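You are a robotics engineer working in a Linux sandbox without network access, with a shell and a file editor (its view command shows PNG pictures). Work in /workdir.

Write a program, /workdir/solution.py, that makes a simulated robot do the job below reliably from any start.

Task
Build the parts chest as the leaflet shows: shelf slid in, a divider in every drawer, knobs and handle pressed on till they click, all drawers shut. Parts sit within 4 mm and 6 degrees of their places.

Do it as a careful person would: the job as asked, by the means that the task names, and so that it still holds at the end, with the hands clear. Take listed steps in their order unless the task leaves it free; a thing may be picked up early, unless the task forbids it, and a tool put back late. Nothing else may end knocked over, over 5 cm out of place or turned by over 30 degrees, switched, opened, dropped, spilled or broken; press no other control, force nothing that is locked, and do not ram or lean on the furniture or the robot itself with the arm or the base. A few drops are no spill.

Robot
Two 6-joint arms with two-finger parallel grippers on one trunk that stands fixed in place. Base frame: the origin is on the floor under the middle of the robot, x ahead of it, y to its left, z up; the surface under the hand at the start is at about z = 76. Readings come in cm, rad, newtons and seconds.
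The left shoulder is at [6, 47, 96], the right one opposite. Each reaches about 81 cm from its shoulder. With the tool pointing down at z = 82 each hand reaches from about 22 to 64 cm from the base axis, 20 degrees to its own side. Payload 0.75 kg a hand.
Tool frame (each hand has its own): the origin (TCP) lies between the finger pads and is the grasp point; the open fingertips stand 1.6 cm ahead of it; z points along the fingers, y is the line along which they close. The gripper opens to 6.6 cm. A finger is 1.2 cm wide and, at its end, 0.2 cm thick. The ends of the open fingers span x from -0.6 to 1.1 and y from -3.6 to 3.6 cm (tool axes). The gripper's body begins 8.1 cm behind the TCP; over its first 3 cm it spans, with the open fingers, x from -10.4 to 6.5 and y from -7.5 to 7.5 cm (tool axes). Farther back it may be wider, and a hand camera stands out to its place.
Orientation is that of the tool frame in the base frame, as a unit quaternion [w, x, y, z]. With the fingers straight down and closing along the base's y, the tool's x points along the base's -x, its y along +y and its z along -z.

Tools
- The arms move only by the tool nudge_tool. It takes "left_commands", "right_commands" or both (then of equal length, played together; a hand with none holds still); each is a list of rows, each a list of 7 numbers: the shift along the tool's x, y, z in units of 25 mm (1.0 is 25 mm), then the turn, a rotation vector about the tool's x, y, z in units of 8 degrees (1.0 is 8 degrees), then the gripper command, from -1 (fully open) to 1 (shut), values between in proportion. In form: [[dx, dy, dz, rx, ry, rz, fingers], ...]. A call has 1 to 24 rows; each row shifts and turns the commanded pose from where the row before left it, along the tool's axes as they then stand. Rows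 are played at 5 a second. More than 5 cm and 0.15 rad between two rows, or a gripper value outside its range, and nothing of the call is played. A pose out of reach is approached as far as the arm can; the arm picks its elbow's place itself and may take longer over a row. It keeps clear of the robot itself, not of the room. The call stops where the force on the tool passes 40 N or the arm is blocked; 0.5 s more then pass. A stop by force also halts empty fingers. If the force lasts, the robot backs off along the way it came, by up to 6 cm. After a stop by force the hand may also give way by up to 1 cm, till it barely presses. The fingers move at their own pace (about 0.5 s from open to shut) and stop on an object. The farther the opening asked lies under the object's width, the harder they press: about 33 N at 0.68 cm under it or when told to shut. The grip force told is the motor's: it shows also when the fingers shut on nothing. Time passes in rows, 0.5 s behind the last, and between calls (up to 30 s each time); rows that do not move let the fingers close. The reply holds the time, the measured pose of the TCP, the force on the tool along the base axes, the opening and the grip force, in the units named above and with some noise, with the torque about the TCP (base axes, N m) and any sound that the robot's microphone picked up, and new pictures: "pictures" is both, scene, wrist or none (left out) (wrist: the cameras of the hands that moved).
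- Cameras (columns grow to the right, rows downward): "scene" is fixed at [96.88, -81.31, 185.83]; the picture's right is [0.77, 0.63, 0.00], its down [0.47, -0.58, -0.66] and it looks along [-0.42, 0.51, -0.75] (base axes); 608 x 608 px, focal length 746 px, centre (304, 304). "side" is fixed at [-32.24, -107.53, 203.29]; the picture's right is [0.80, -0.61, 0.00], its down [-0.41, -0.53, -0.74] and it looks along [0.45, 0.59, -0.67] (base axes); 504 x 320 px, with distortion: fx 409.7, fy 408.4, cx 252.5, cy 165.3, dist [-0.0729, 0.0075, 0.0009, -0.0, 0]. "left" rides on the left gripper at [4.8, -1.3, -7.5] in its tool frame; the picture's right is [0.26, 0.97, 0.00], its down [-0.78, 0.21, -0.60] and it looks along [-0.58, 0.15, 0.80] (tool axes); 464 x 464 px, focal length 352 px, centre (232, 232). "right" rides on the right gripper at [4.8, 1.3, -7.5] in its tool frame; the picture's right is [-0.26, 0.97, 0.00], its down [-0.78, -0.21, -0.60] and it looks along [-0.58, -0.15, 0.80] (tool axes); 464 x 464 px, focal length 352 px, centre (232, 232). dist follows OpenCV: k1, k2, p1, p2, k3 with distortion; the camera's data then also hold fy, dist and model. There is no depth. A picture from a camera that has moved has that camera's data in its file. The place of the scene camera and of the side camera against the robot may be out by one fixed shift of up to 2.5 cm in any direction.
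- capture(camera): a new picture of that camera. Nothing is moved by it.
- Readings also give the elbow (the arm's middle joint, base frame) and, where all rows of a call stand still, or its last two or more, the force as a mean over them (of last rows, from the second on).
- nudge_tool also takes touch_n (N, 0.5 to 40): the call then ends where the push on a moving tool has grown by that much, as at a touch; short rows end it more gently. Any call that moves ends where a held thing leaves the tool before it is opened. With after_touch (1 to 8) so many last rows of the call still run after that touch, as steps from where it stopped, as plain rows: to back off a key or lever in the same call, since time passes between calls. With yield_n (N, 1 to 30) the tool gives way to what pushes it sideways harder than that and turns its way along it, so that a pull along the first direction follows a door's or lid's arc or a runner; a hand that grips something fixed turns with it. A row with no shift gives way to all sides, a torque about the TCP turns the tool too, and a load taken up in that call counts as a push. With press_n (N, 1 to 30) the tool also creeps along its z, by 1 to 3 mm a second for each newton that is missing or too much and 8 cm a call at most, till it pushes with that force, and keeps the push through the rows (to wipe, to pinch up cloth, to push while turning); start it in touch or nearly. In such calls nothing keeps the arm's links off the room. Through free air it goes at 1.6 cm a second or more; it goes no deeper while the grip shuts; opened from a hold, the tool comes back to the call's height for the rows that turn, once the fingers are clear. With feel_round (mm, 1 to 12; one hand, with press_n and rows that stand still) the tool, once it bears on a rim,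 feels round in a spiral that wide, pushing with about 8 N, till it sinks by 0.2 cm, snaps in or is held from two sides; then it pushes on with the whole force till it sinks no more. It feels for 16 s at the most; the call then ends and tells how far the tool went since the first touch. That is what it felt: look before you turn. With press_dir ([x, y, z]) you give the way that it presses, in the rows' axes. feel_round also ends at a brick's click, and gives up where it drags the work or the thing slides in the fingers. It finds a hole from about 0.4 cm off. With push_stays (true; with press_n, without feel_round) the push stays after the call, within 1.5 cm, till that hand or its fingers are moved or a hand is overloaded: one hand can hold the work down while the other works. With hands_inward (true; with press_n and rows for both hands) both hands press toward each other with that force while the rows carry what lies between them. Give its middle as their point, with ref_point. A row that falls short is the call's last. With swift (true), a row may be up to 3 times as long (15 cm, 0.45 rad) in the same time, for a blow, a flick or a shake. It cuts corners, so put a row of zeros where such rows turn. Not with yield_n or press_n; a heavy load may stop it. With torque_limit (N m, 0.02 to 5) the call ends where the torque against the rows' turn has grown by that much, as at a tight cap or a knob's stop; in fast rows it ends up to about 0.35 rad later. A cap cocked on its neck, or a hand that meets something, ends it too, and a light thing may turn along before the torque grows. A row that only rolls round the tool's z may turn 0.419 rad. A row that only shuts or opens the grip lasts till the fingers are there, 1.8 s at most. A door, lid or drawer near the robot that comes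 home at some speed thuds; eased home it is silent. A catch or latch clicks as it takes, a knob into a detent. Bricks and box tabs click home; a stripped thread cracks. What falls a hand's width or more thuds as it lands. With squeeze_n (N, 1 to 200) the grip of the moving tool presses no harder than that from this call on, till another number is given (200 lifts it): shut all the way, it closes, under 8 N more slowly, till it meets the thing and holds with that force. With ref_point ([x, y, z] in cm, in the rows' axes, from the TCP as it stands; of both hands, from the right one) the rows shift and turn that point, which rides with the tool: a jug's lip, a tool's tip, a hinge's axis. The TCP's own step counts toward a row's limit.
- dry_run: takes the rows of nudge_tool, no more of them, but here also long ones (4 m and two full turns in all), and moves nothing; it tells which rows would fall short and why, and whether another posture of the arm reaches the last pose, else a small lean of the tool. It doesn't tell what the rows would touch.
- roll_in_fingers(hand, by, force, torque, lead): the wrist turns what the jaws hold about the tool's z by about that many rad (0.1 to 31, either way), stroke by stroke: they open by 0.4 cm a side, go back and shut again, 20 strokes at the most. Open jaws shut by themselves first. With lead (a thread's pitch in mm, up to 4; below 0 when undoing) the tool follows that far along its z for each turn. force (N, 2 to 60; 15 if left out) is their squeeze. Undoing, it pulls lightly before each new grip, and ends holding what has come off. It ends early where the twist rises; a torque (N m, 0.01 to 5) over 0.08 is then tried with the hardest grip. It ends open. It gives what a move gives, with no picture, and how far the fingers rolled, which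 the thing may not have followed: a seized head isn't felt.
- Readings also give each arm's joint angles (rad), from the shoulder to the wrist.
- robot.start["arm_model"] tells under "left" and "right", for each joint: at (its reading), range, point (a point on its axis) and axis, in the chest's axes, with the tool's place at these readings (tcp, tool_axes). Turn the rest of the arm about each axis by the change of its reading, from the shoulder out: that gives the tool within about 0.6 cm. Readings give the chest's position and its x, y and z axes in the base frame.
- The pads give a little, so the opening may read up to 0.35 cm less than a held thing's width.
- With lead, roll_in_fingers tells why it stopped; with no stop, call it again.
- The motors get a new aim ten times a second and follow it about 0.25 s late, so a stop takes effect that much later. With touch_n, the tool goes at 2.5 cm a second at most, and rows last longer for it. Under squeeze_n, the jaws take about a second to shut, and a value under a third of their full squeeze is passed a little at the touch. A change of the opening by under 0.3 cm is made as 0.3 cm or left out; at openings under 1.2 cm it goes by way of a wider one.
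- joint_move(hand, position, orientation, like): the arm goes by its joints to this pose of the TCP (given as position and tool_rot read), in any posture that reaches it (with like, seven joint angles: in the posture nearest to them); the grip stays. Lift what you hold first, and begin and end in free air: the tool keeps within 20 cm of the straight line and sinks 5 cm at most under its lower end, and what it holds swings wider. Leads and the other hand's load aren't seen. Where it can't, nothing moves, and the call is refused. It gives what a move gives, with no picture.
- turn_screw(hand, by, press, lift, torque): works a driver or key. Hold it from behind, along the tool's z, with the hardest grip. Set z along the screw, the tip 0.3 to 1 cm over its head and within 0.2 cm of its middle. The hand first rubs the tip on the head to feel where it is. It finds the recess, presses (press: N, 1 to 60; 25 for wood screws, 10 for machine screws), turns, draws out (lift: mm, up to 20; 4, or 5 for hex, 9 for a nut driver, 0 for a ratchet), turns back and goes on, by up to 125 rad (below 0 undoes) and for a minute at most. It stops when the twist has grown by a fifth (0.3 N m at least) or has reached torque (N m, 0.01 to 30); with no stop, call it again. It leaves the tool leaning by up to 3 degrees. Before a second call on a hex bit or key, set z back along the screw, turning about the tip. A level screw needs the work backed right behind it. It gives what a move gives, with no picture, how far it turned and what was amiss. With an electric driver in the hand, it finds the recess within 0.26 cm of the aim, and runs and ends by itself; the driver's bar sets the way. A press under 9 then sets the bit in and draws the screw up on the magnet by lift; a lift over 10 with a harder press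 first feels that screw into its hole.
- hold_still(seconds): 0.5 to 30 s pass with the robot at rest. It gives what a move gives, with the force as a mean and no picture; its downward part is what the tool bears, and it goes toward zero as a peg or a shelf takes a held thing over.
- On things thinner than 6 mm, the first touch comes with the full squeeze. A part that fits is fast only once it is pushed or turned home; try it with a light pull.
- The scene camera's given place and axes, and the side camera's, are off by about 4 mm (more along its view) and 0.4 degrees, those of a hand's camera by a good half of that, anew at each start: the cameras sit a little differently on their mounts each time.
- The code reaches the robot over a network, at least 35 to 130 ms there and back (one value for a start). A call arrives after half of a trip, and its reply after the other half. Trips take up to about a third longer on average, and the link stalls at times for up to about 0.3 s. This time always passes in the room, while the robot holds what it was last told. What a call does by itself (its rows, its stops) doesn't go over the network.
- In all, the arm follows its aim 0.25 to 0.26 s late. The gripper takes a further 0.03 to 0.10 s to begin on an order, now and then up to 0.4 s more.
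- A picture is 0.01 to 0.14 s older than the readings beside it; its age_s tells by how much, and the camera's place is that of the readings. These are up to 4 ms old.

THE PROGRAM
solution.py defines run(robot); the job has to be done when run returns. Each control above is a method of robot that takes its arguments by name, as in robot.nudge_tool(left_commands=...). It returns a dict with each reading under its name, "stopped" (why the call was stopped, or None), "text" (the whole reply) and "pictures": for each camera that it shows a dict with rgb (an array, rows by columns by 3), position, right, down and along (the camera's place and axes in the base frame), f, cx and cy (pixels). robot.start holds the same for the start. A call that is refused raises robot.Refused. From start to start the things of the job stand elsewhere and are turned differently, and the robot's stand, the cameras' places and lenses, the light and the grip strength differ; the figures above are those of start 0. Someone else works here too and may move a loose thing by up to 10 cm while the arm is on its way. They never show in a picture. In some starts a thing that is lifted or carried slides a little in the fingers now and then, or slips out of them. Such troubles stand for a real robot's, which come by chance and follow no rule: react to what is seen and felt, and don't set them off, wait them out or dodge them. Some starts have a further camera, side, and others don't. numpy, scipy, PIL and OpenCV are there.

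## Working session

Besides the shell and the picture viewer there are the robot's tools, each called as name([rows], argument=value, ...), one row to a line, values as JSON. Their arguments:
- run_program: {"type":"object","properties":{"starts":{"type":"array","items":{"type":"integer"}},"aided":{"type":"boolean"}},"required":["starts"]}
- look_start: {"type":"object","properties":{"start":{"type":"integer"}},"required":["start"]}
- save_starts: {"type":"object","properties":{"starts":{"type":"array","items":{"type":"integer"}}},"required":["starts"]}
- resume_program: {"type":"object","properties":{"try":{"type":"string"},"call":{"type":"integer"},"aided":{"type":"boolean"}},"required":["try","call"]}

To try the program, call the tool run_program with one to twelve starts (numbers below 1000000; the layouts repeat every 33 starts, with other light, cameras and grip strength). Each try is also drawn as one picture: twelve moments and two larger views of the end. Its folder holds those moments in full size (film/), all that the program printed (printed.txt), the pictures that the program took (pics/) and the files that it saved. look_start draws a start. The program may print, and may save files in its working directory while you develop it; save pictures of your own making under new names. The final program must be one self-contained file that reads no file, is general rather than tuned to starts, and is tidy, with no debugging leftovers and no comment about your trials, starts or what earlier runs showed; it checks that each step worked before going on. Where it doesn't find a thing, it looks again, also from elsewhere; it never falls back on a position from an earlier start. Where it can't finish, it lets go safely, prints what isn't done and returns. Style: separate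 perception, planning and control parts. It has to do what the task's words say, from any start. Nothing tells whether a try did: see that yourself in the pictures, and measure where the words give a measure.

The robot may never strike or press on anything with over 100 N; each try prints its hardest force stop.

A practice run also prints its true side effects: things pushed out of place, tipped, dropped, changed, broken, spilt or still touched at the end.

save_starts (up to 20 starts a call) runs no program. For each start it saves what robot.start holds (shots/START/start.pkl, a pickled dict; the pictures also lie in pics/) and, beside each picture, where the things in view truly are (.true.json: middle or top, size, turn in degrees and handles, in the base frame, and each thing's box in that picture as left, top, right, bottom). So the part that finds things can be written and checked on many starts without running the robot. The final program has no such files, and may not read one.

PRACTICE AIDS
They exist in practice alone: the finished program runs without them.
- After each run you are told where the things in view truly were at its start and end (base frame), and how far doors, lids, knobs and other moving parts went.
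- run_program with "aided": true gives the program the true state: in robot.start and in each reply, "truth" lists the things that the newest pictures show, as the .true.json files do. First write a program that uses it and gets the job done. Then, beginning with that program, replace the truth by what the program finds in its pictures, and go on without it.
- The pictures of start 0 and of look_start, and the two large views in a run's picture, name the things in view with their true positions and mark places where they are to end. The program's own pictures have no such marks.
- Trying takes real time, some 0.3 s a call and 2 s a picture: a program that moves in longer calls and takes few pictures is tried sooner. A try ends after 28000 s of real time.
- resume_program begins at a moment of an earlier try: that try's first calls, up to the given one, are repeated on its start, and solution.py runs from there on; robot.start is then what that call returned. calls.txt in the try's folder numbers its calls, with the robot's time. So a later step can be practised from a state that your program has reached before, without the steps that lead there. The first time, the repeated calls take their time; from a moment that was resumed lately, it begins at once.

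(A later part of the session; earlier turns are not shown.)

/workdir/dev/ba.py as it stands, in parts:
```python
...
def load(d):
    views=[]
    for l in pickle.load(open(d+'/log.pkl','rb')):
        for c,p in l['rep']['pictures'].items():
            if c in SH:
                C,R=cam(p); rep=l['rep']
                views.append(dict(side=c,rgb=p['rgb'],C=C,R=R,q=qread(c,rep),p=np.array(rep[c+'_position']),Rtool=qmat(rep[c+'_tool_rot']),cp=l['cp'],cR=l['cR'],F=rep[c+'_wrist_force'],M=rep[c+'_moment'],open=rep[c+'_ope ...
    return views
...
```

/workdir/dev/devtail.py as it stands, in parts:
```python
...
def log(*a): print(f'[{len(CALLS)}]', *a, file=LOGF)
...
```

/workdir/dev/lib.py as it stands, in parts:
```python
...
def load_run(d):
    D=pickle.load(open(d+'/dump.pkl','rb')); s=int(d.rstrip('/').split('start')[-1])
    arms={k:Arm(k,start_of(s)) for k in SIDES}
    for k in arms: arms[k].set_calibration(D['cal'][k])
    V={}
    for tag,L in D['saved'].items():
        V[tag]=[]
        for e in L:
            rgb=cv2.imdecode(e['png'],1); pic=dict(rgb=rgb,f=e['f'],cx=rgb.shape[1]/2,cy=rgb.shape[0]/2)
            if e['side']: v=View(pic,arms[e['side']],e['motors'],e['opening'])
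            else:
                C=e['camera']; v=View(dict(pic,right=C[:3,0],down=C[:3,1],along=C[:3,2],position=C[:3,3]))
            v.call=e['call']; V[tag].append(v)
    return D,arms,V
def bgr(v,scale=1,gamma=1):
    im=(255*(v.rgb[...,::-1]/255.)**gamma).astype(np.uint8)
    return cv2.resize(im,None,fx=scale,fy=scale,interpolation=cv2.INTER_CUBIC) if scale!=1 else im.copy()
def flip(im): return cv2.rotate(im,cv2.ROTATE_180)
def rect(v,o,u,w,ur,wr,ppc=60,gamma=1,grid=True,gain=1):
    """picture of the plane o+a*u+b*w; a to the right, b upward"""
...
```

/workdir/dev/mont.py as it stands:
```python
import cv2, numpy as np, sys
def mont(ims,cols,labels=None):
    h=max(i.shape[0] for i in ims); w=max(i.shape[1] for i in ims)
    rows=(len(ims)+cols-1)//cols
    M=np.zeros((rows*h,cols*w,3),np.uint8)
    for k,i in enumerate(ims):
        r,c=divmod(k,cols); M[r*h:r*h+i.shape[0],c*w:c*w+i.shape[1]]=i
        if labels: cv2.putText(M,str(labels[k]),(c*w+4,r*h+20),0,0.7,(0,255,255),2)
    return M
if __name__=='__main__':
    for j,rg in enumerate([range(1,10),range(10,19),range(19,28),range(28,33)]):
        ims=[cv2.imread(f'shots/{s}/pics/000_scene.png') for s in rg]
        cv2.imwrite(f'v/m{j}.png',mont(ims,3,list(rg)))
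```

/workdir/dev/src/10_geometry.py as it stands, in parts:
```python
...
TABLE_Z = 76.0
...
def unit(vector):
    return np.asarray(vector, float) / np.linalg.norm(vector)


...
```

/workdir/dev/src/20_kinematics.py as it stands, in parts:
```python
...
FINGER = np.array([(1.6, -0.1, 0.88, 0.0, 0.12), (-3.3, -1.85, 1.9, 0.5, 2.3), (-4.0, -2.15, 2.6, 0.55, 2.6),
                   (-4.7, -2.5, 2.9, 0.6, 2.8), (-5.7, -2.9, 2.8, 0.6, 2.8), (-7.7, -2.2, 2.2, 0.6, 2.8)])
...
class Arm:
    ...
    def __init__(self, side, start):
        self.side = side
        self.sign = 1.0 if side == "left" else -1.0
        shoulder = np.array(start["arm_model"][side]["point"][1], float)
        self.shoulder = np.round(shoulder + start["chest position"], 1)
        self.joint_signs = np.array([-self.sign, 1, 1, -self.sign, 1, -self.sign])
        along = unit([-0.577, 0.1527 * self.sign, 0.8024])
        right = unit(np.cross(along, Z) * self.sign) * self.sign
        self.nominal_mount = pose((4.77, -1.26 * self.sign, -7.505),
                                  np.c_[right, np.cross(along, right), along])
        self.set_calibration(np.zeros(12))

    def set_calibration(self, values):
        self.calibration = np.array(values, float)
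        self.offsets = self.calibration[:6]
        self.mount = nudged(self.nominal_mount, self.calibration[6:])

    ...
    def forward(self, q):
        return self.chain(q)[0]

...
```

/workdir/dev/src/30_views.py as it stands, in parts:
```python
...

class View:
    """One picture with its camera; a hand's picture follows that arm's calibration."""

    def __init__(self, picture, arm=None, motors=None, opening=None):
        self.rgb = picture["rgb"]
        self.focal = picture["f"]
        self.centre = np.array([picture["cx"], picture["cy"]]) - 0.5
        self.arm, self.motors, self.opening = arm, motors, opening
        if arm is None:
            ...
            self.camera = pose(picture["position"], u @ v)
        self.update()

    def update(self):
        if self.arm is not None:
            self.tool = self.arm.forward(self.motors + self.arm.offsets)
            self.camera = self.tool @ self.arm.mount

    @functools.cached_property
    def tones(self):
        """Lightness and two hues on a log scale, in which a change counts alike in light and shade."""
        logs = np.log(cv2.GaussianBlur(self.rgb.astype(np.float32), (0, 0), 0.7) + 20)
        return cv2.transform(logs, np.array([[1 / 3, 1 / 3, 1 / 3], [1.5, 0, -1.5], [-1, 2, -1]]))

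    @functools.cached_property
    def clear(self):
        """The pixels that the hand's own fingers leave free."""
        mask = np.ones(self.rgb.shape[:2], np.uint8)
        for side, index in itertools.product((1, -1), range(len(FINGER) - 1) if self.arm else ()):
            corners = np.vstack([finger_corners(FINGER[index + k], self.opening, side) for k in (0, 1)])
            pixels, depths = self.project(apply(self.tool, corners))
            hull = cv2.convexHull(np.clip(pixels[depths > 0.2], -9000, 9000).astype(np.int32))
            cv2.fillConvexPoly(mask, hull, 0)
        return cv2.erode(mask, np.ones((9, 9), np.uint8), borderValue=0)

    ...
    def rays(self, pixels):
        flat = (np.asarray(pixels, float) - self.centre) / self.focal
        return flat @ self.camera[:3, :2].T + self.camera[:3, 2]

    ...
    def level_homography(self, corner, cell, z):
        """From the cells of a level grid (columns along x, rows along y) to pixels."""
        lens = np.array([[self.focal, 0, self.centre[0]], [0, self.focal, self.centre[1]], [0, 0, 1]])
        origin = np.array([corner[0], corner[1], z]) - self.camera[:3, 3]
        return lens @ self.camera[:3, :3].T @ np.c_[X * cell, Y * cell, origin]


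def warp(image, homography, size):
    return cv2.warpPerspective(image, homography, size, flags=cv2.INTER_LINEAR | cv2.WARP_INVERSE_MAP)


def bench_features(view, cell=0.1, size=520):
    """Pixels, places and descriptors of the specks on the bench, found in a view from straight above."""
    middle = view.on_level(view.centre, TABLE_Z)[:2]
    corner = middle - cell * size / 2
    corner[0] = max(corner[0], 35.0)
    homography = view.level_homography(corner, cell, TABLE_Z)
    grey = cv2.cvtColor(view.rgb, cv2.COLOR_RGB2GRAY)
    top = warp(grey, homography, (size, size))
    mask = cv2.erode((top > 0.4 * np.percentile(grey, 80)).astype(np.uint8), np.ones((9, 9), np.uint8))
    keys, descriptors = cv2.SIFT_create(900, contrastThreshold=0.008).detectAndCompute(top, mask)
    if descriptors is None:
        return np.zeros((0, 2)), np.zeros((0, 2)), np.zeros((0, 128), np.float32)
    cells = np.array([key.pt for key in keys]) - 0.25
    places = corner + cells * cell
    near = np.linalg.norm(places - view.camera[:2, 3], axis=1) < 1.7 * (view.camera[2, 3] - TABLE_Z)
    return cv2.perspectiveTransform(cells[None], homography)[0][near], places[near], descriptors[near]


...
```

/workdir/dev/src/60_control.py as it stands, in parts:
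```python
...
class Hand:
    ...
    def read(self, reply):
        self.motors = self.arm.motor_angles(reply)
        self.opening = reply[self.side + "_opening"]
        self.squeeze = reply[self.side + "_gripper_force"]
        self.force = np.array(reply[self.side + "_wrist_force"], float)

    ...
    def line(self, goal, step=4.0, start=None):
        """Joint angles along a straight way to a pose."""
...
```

View /workdir/v/a.png

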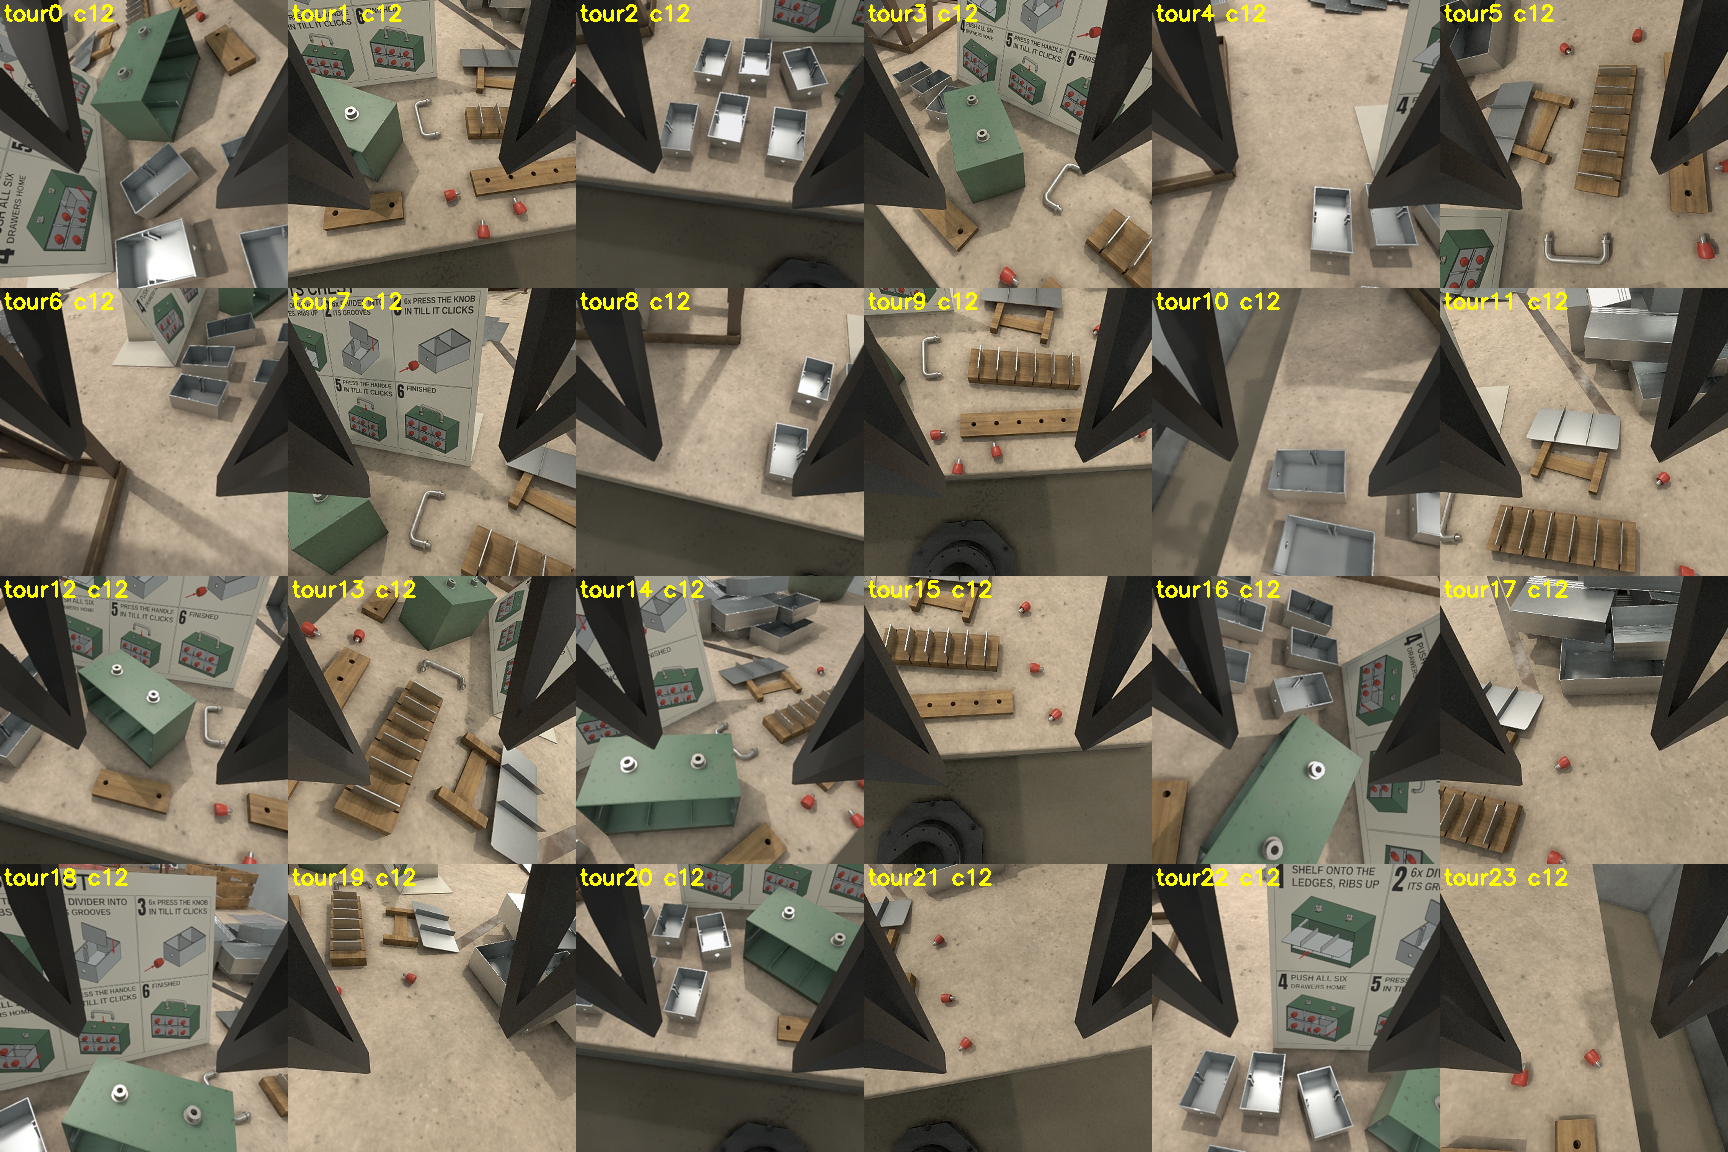

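```bash
cd /workdir/dev; cat > t.py <<'E'
from lib import *
ims=[]
for s in range(12):
    D,arms,V=load_run(f'/workdir/runs/008_start{s}'); V=V['tour']
    cell=.25; corner=(34,-62); size=(200,496)
    st=[]
    for v in V:
        H=v.level_homography(corner,cell,TABLE_Z)
        im=warp(v.rgb,H,size).astype(np.float32); m=warp(v.clear*255,H,size)>250
        g=np.stack(np.meshgrid(corner[0]+cell*np.arange(size[0]),corner[1]+cell*np.arange(size[1])),-1)
        m&=np.linalg.norm(g-v.camera[:2,3],axis=2)<1.3*(v.camera[2,3]-76)
        m&=((g-v.camera[:2,3])@v.camera[:2,2]+(76-v.camera[2,3])*v.camera[2,2])>0
        im[~m]=np.nan; st.append(im)
    M=np.nan_to_num(np.nanmedian(st,0)).astype(np.uint8)
    ims.append(np.ascontiguousarray(M.transpose(1,0,2)[::-1,::-1,::-1]))
cv2.imwrite('../v/a.png',mont(ims,3,range(12)))
E
python3 t.py 2>/dev/null
```

```text
(no output)
```

View /workdir/v/a.png

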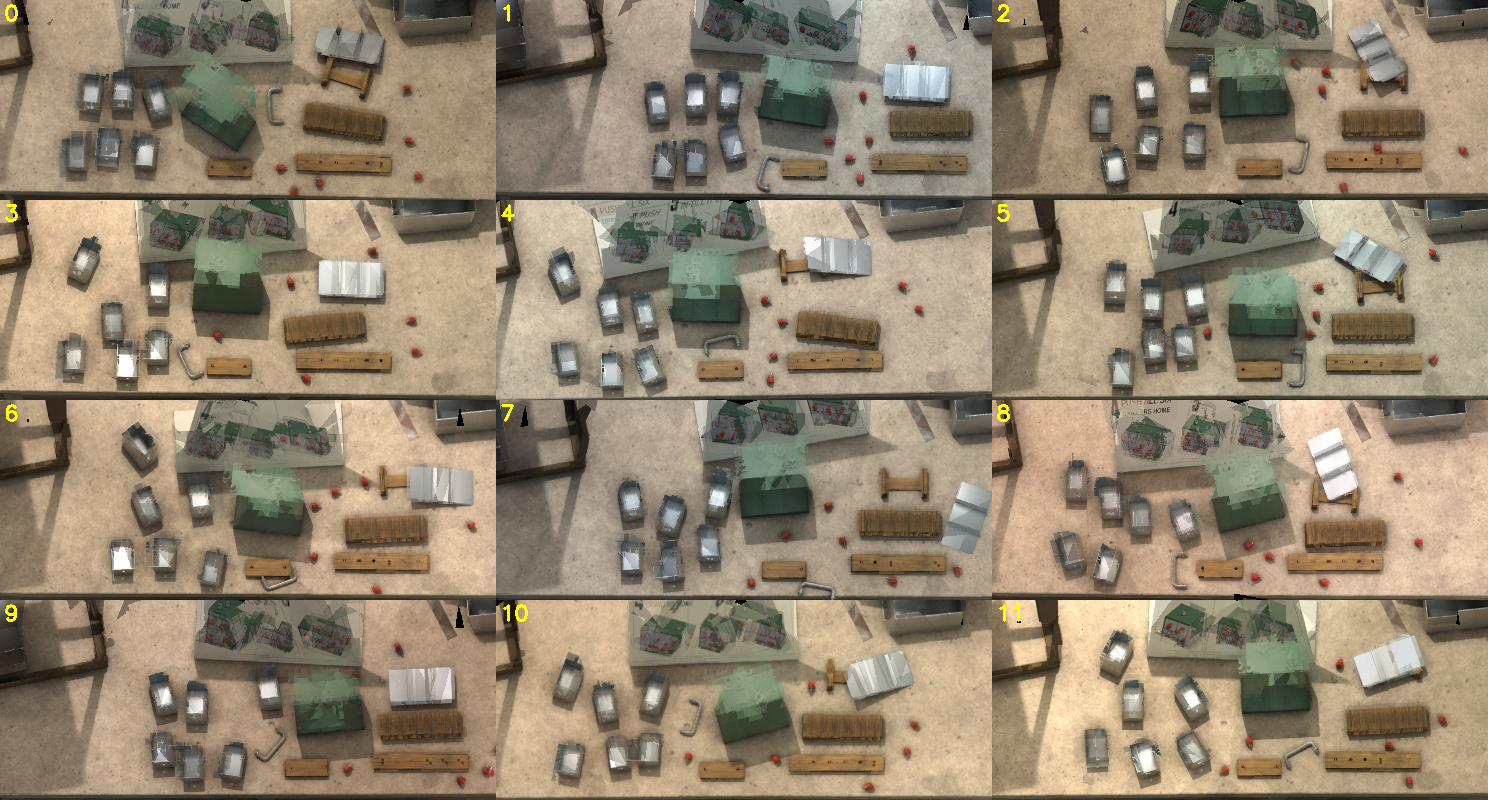

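```bash
cd /workdir/dev; cat > t.py <<'E'
from lib import *
ims=[]
for s,ids in ((7,(1,2,11)),(9,(3,20,9)),(1,(1,22,11))):
    D,arms,V=load_run(f'/workdir/runs/008_start{s}'); V=V['tour']
    for i in ids:
        v=V[i]; t=v.tones
        same=[u for u in V if u.arm is v.arm]
        px=np.vstack([u.tones[::8,::8][(u.clear[::8,::8]>0)&(u.tones[::8,::8,0]>4.8)] for u in same])
        m=np.median(px,0)
        h=t-m
        out=np.clip(np.dstack([128-h[...,1]*200,128+h[...,2]*300,128+h[...,1]*200]),0,255).astype(np.uint8)
        ims+= [flip(bgr(v,.62)),flip(cv2.resize(out,None,fx=.62,fy=.62))]
        print(s,i,m)
cv2.imwrite('../v/a.png',mont(ims,6))
import glob
for s in range(33):
    T={}
    for f in glob.glob(f'/workdir/shots/{s}/pics/*.true.json'):
        d=json.load(open(f))
        for t in (d if isinstance(d,list) else d.get('things',d)): T[t['name']]=t
    if s==0: print(T['chest case'])
    print(s,[(k[:6],T[k].get('turn') or T[k].get('turn_deg')) for k in T if 'case' in k or 'shelf' in k],end=' ')
E
python3 t.py 2>&1 | tail -12 | cut -c1-2500
```

```text
7 1 [5.1  0.3  0.05]
7 2 [5.11 0.25 0.02]
7 11 [5.1  0.3  0.05]
9 3 [5.04 0.47 0.02]
9 20 [5.12 0.4  0.03]
9 9 [5.04 0.47 0.02]
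1 1 [5.12 0.13 0.04]
1 22 [5.07 0.26 0.01]
1 11 [5.12 0.13 0.04]
{'name': 'chest case', 'centre': [54.0, 7.9, 81.3], 'size': [17.0, 8.9, 10.7], 'yaw': -122.0, 'tilt': 0, 'foot_top_z': [76.0, 86.7], 'box': [0, 75, 144, 259]}
0 [('chest ', None), ('ribbed', None)] 1 [('chest ', None), ('ribbed', None)] 2 [('chest ', None), ('ribbed', None)] 3 [('chest ', None), ('ribbed', None)] 4 [('chest ', None), ('ribbed', None)] 5 [('chest ', None), ('ribbed', None)] 6 [('chest ', None), ('ribbed', None)] 7 [('chest ', None), ('ribbed', None)] 8 [('chest ', None), ('ribbed', None)] 9 [('chest ', None), ('ribbed', None)] 10 [('chest ', None), ('ribbed', None)] 11 [('chest ', None), ('ribbed', None)] 12 [('chest ', None), ('ribbed', None)] 13 [('chest ', None), ('ribbed', None)] 14 [('chest ', None), ('ribbed', None)] 15 [('chest ', None), ('ribbed', None)] 16 [('chest ', None), ('ribbed', None)] 17 [('chest ', None), ('ribbed', None)] 18 [('chest ', None), ('ribbed', None)] 19 [('chest ', None), ('ribbed', None)] 20 [('chest ', None), ('ribbed', None)] 21 [('chest ', None), ('ribbed', None)] 22 [('chest ', None), ('ribbed', None)] 23 [('chest ', None), ('ribbed', None)] 24 [('chest ', None), ('ribbed', None)] 25 [('chest ', None), ('ribbed', None)] 26 [('chest ', None), ('ribbed', None)] 27 [('chest ', None), ('ribbed', None)] 28 [('chest ', None), ('ribbed', None)] 29 [('chest ', None), ('ribbed', None)] 30 [('chest ', None), ('ribbed', None)] 31 [('chest ', None), ('ribbed', None)] 32 [('chest ', None), ('ribbed', None)] 
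```

View /workdir/v/a.png

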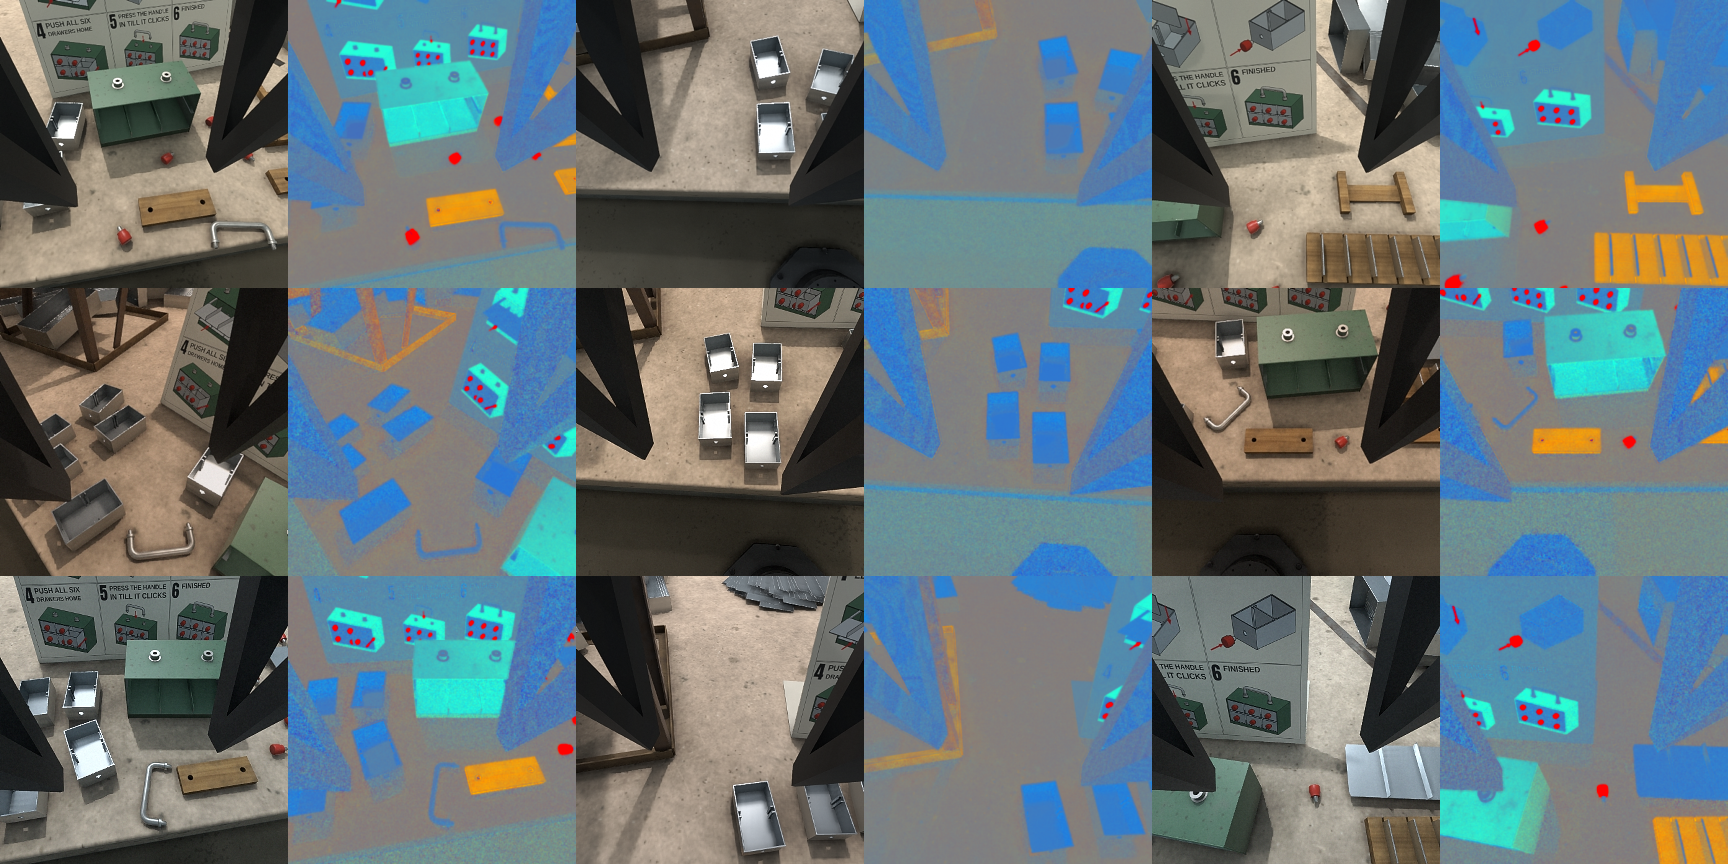

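```bash
cd /workdir/dev; cat > t.py <<'E'
import glob,json
for s in range(33):
    T={}
    for f in glob.glob(f'/workdir/shots/{s}/pics/*.true.json'):
        d=json.load(open(f))
        for t in (d if isinstance(d,list) else d.get('things',d)): T[t['name']]=t
    print(s,*[(k[:2],*[round(c) for c in T[k]['centre'][:2]],round(T[k]['yaw']),T[k]['tilt']) for k in ('chest case','ribbed shelf') if k in T])
E
python3 t.py | tr -d "'," | paste - - 
```

```text
0 (ch 54 8 -122 0) (ri 72 -25 81 11)	1 (ch 57 -12 -99 0) (ri 63 -43 -92 0)
2 (ch 59 -3 -88 0) (ri 70 -34 -153 8)	3 (ch 60 6 87 0) (ri 63 -25 -91 0)
4 (ch 58 8 -93 0) (ri 69 -25 91 8)	5 (ch 55 -6 -91 0) (ri 69 -32 59 8)
6 (ch 55 -5 84 0) (ri 62 -48 -91 8)	7 (ch 60 -7 -85 0) (ri 55 -56 161 0)
8 (ch 57 -2 105 0) (ri 67 -23 19 7)	9 (ch 55 -21 -85 0) (ri 61 -44 -88 0)
10 (ch 54 -3 105 0) (ri 64 -34 110 9)	11 (ch 60 -9 -87 0) (ri 67 -38 -71 0)
12 (ch 54 -6 -123 0) (ri 64 -42 89 0)	13 (ch 56 -23 94 0) (ri 72 -48 -161 7)
14 (ch 58 -7 -95 0) (ri 68 -35 51 14)	15 (ch 58 -3 -80 0) (ri 72 -29 31 8)
16 (ch 56 2 -103 0) (ri 72 -20 174 8)	17 (ch 53 -6 100 0) (ri 67 -31 -106 10)
18 (ch 51 6 94 0) (ri 68 -33 93 8)	19 (ch 56 4 -114 0) (ri 71 -25 138 7)
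20 (ch 52 -23 89 0) (ri 63 -46 -97 0)	21 (ch 60 8 -10 0) (ri 77 -29 -111 8)
22 (ch 56 -7 5 0) (ri 67 -56 84 8)	23 (ch 57 -5 77 0) (ri 66 -35 -100 21)
24 (ch 53 -14 92 0) (ri 72 -44 144 7)	25 (ch 54 -3 65 0) (ri 65 -37 -83 0)
26 (ch 55 -15 -98 0) (ri 63 -45 -90 0)	27 (ch 53 -7 -94 0) (ri 68 -29 -97 13)
28 (ch 55 -7 -99 0) (ri 66 -34 -72 0)	29 (ch 54 0 -174 0) (ri 65 -47 98 7)
30 (ch 57 4 -109 0) (ri 66 -29 128 0)	31 (ch 59 10 -91 0) (ri 61 -24 -88 0)
32 (ch 55 0 110 0) (ri 72 -29 -18 6)	
```

```bash
cd /workdir/dev; cat > t.py <<'E'
from lib import *
ims=[]
for s in range(12):
    D,arms,V=load_run(f'/workdir/runs/008_start{s}'); V=V['tour']
    for a in arms.values():
        same=[u for u in V if u.arm is a]
        px=np.vstack([u.rgb[::4,::4][(u.clear[::4,::4]>0)] for u in same]).astype(np.float32)
        px=px[(px.mean(1)>90)&(px.max(1)<250)]
        L=np.log(px+1); w=np.exp(np.median(L-L.mean(1,keepdims=True),0))
        H=0
        for u in same:
            t=cv2.transform(np.log(cv2.GaussianBlur(u.rgb.astype(np.float32),(0,0),1)/w+12),np.array([[1/3,1/3,1/3],[1.5,0,-1.5],[-1,2,-1]]))[::2,::2][u.clear[::2,::2]>0]
            t=t[t[:,0]>3.8]
            H=H+np.histogram2d(-t[:,2],t[:,1],(250,280),((-1,1.5),(-1,1.8)))[0]
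        im=cv2.applyColorMap((np.log1p(H)*25).clip(0,255).astype(np.uint8),cv2.COLORMAP_JET)
        for k in range(-2,4): cv2.line(im,(100+k*50,0),(100+k*50,250),(160,160,160)); cv2.line(im,(0,100+k*50),(280,100+k*50),(160,160,160))
        ims.append(im)
cv2.imwrite('../v/a.png',mont(ims[::2][:6]+ims[1::2][6:],6))
E
python3 t.py
```

```text
(no output)
```

View /workdir/v/a.png

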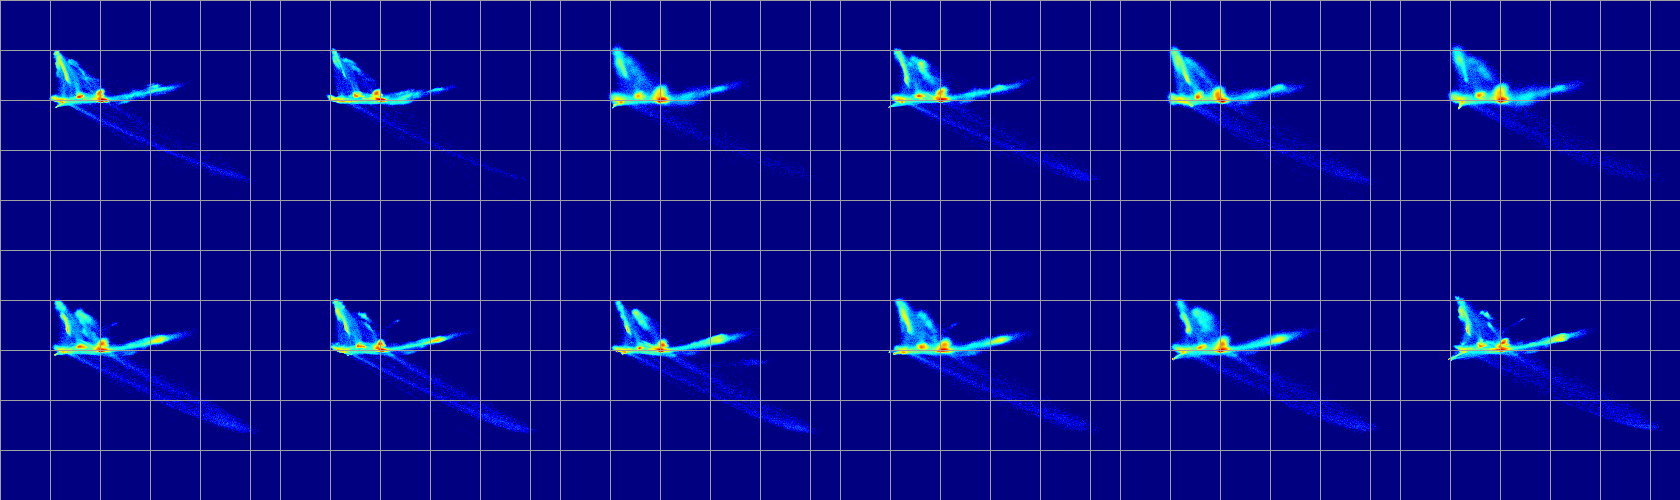

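```bash
cd /workdir/dev; python3 - <<'E'
import re
s=open('src/30_views.py').read()
old=s[s.index('class View:'):s.index('    @functools.cached_property\n    def clear')]
new='''STUFFS = ("bench", "steel", "wood", "red", "green")


def ramp(values, start, end):
    return np.clip((values - start) / (end - start), 0, 1)


class View:
    """One picture of a hand's camera; its place and colours follow that arm's calibration."""

    def __init__(self, picture, arm, motors, opening):
        self.rgb = picture["rgb"]
        self.focal = picture["f"]
        self.centre = np.array([picture["cx"], picture["cy"]]) - 0.5
        self.arm, self.motors, self.opening = arm, motors, opening
        self.update()

    def update(self):
        self.tool = self.arm.forward(self.motors + self.arm.offsets)
        self.camera = self.tool @ self.arm.mount

    @functools.cached_property
    def tones(self):
        """Lightness, warmth and greenness on a log scale, in which a change counts alike in light and shade."""
        balanced = cv2.transform(self.rgb.astype(np.float32), np.c_[np.diag(1 / self.arm.bench_colour), [16] * 3])
        logs = cv2.log(cv2.GaussianBlur(balanced, (0, 0), 0.7))
        return cv2.transform(logs, np.array([[1 / 3, 1 / 3, 1 / 3], [1.5, 0, -1.5], [-1, 2, -1]]))

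    @functools.cached_property
    def stuffs(self):
        """For each stuff, how much each pixel looks like it, from 0 to 255."""
        light, warm, green = cv2.split(cv2.blur(self.tones, (3, 3)))
        leafy = ramp(green, 0.09, 0.17) * ramp(warm, 0.1, -0.05)
        layers = (ramp(np.abs(warm), 0.17, 0.1) * ramp(np.abs(green), 0.07, 0.04) * ramp(light, 3.7, 4.1),
                  ramp(warm, -0.1, -0.3) * (1 - leafy), ramp(warm, 0.2, 0.4) * ramp(green, -0.12, -0.02),
                  ramp(green, -0.15, -0.35), leafy)
        return {name: (255 * layer).astype(np.uint8) for name, layer in zip(STUFFS, layers)}

'''
s=s.replace(old,new).replace("range(len(FINGER) - 1) if self.arm else ())","range(len(FINGER) - 1))")
s=s.replace('''def bench_features(''','''def bench_colour(views):
    """The bench's colour in one camera's pictures: the commonest among the bright pixels."""
    pixels = np.vstack([view.rgb[::6, ::6][view.clear[::6, ::6] > 0] for view in views]).astype(float)
    logs = np.log(pixels[(pixels.mean(1) > 90) & (pixels.max(1) < 250)] + 1)
    logs -= logs.mean(1, keepdims=True)
    colour = np.median(logs, axis=0)
    for _ in range(5):
        colour = logs[np.linalg.norm(logs - colour, axis=1) < 0.05].mean(0)
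    return np.exp(colour)


def bench_features(''')
open('src/30_views.py','w').write(s)
s=open('src/20_kinematics.py').read()
s=s.replace("        self.set_calibration(np.zeros(12))\n","        self.set_calibration(np.zeros(12))\n        self.bench_colour = np.ones(3)\n")
open('src/20_kinematics.py','w').write(s)
s=open('lib.py').read()
s=s.replace("    return D,arms,V","    for k,a in arms.items():\n        if 'white' in D: a.bench_colour=D['white'][k]\n        elif 'tour' in V: a.bench_colour=bench_colour([v for v in V['tour'] if v.arm is a])\n    return D,arms,V")
open('lib.py','w').write(s)
E
cat > t.py <<'E'
from lib import *
D,arms,V=load_run(f'/workdir/runs/008_start0'); V=V['tour']
# triangulate leaflet
S=cv2.SIFT_create(1500); F=[S.detectAndCompute(cv2.cvtColor(v.rgb,cv2.COLOR_RGB2GRAY),v.clear) for v in V]
P=[]
for i,j in itertools.combinations([1,3,7,12,14,18,22],2):
    for a,b in cv2.BFMatcher().knnMatch(F[i][1],F[j][1],2):
        if a.distance<.7*b.distance:
            r1=V[i].rays(F[i][0][a.queryIdx].pt); r2=V[j].rays(F[j][0][a.trainIdx].pt); o1=V[i].camera[:3,3]; o2=V[j].camera[:3,3]
            t=np.linalg.lstsq(np.c_[r1,-r2],o2-o1,rcond=None)[0]; p=o1+t[0]*r1
            if np.linalg.norm(p-o2-t[1]*r2)<.2 and 65<p[0]<85 and p[2]>78: P.append(p)
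P=np.array(P); k=np.ones(len(P),bool)
for th in (3,1,.5,.3):
    A=np.c_[np.ones(len(P)),P[:,1],P[:,2]-76]; c=np.linalg.lstsq(A[k],P[k,0],rcond=None)[0]; k=abs(A@c-P[:,0])<th
print(len(P),k.sum(),c,np.degrees(np.arctan(c[1:])))
u=unit([-c[1],-1,0]); w=unit([c[2],0,1])
cv2.imwrite('../v/a.png',mont([rect(V[i],(c[0],0,76),u,w,(-40,16),(-3,36),10,grid=False) for i in (7,18,22)],3))
E
python3 t.py
```

```text
598 414 [67.62 -0.02  0.41] [-1.43 22.32]
```

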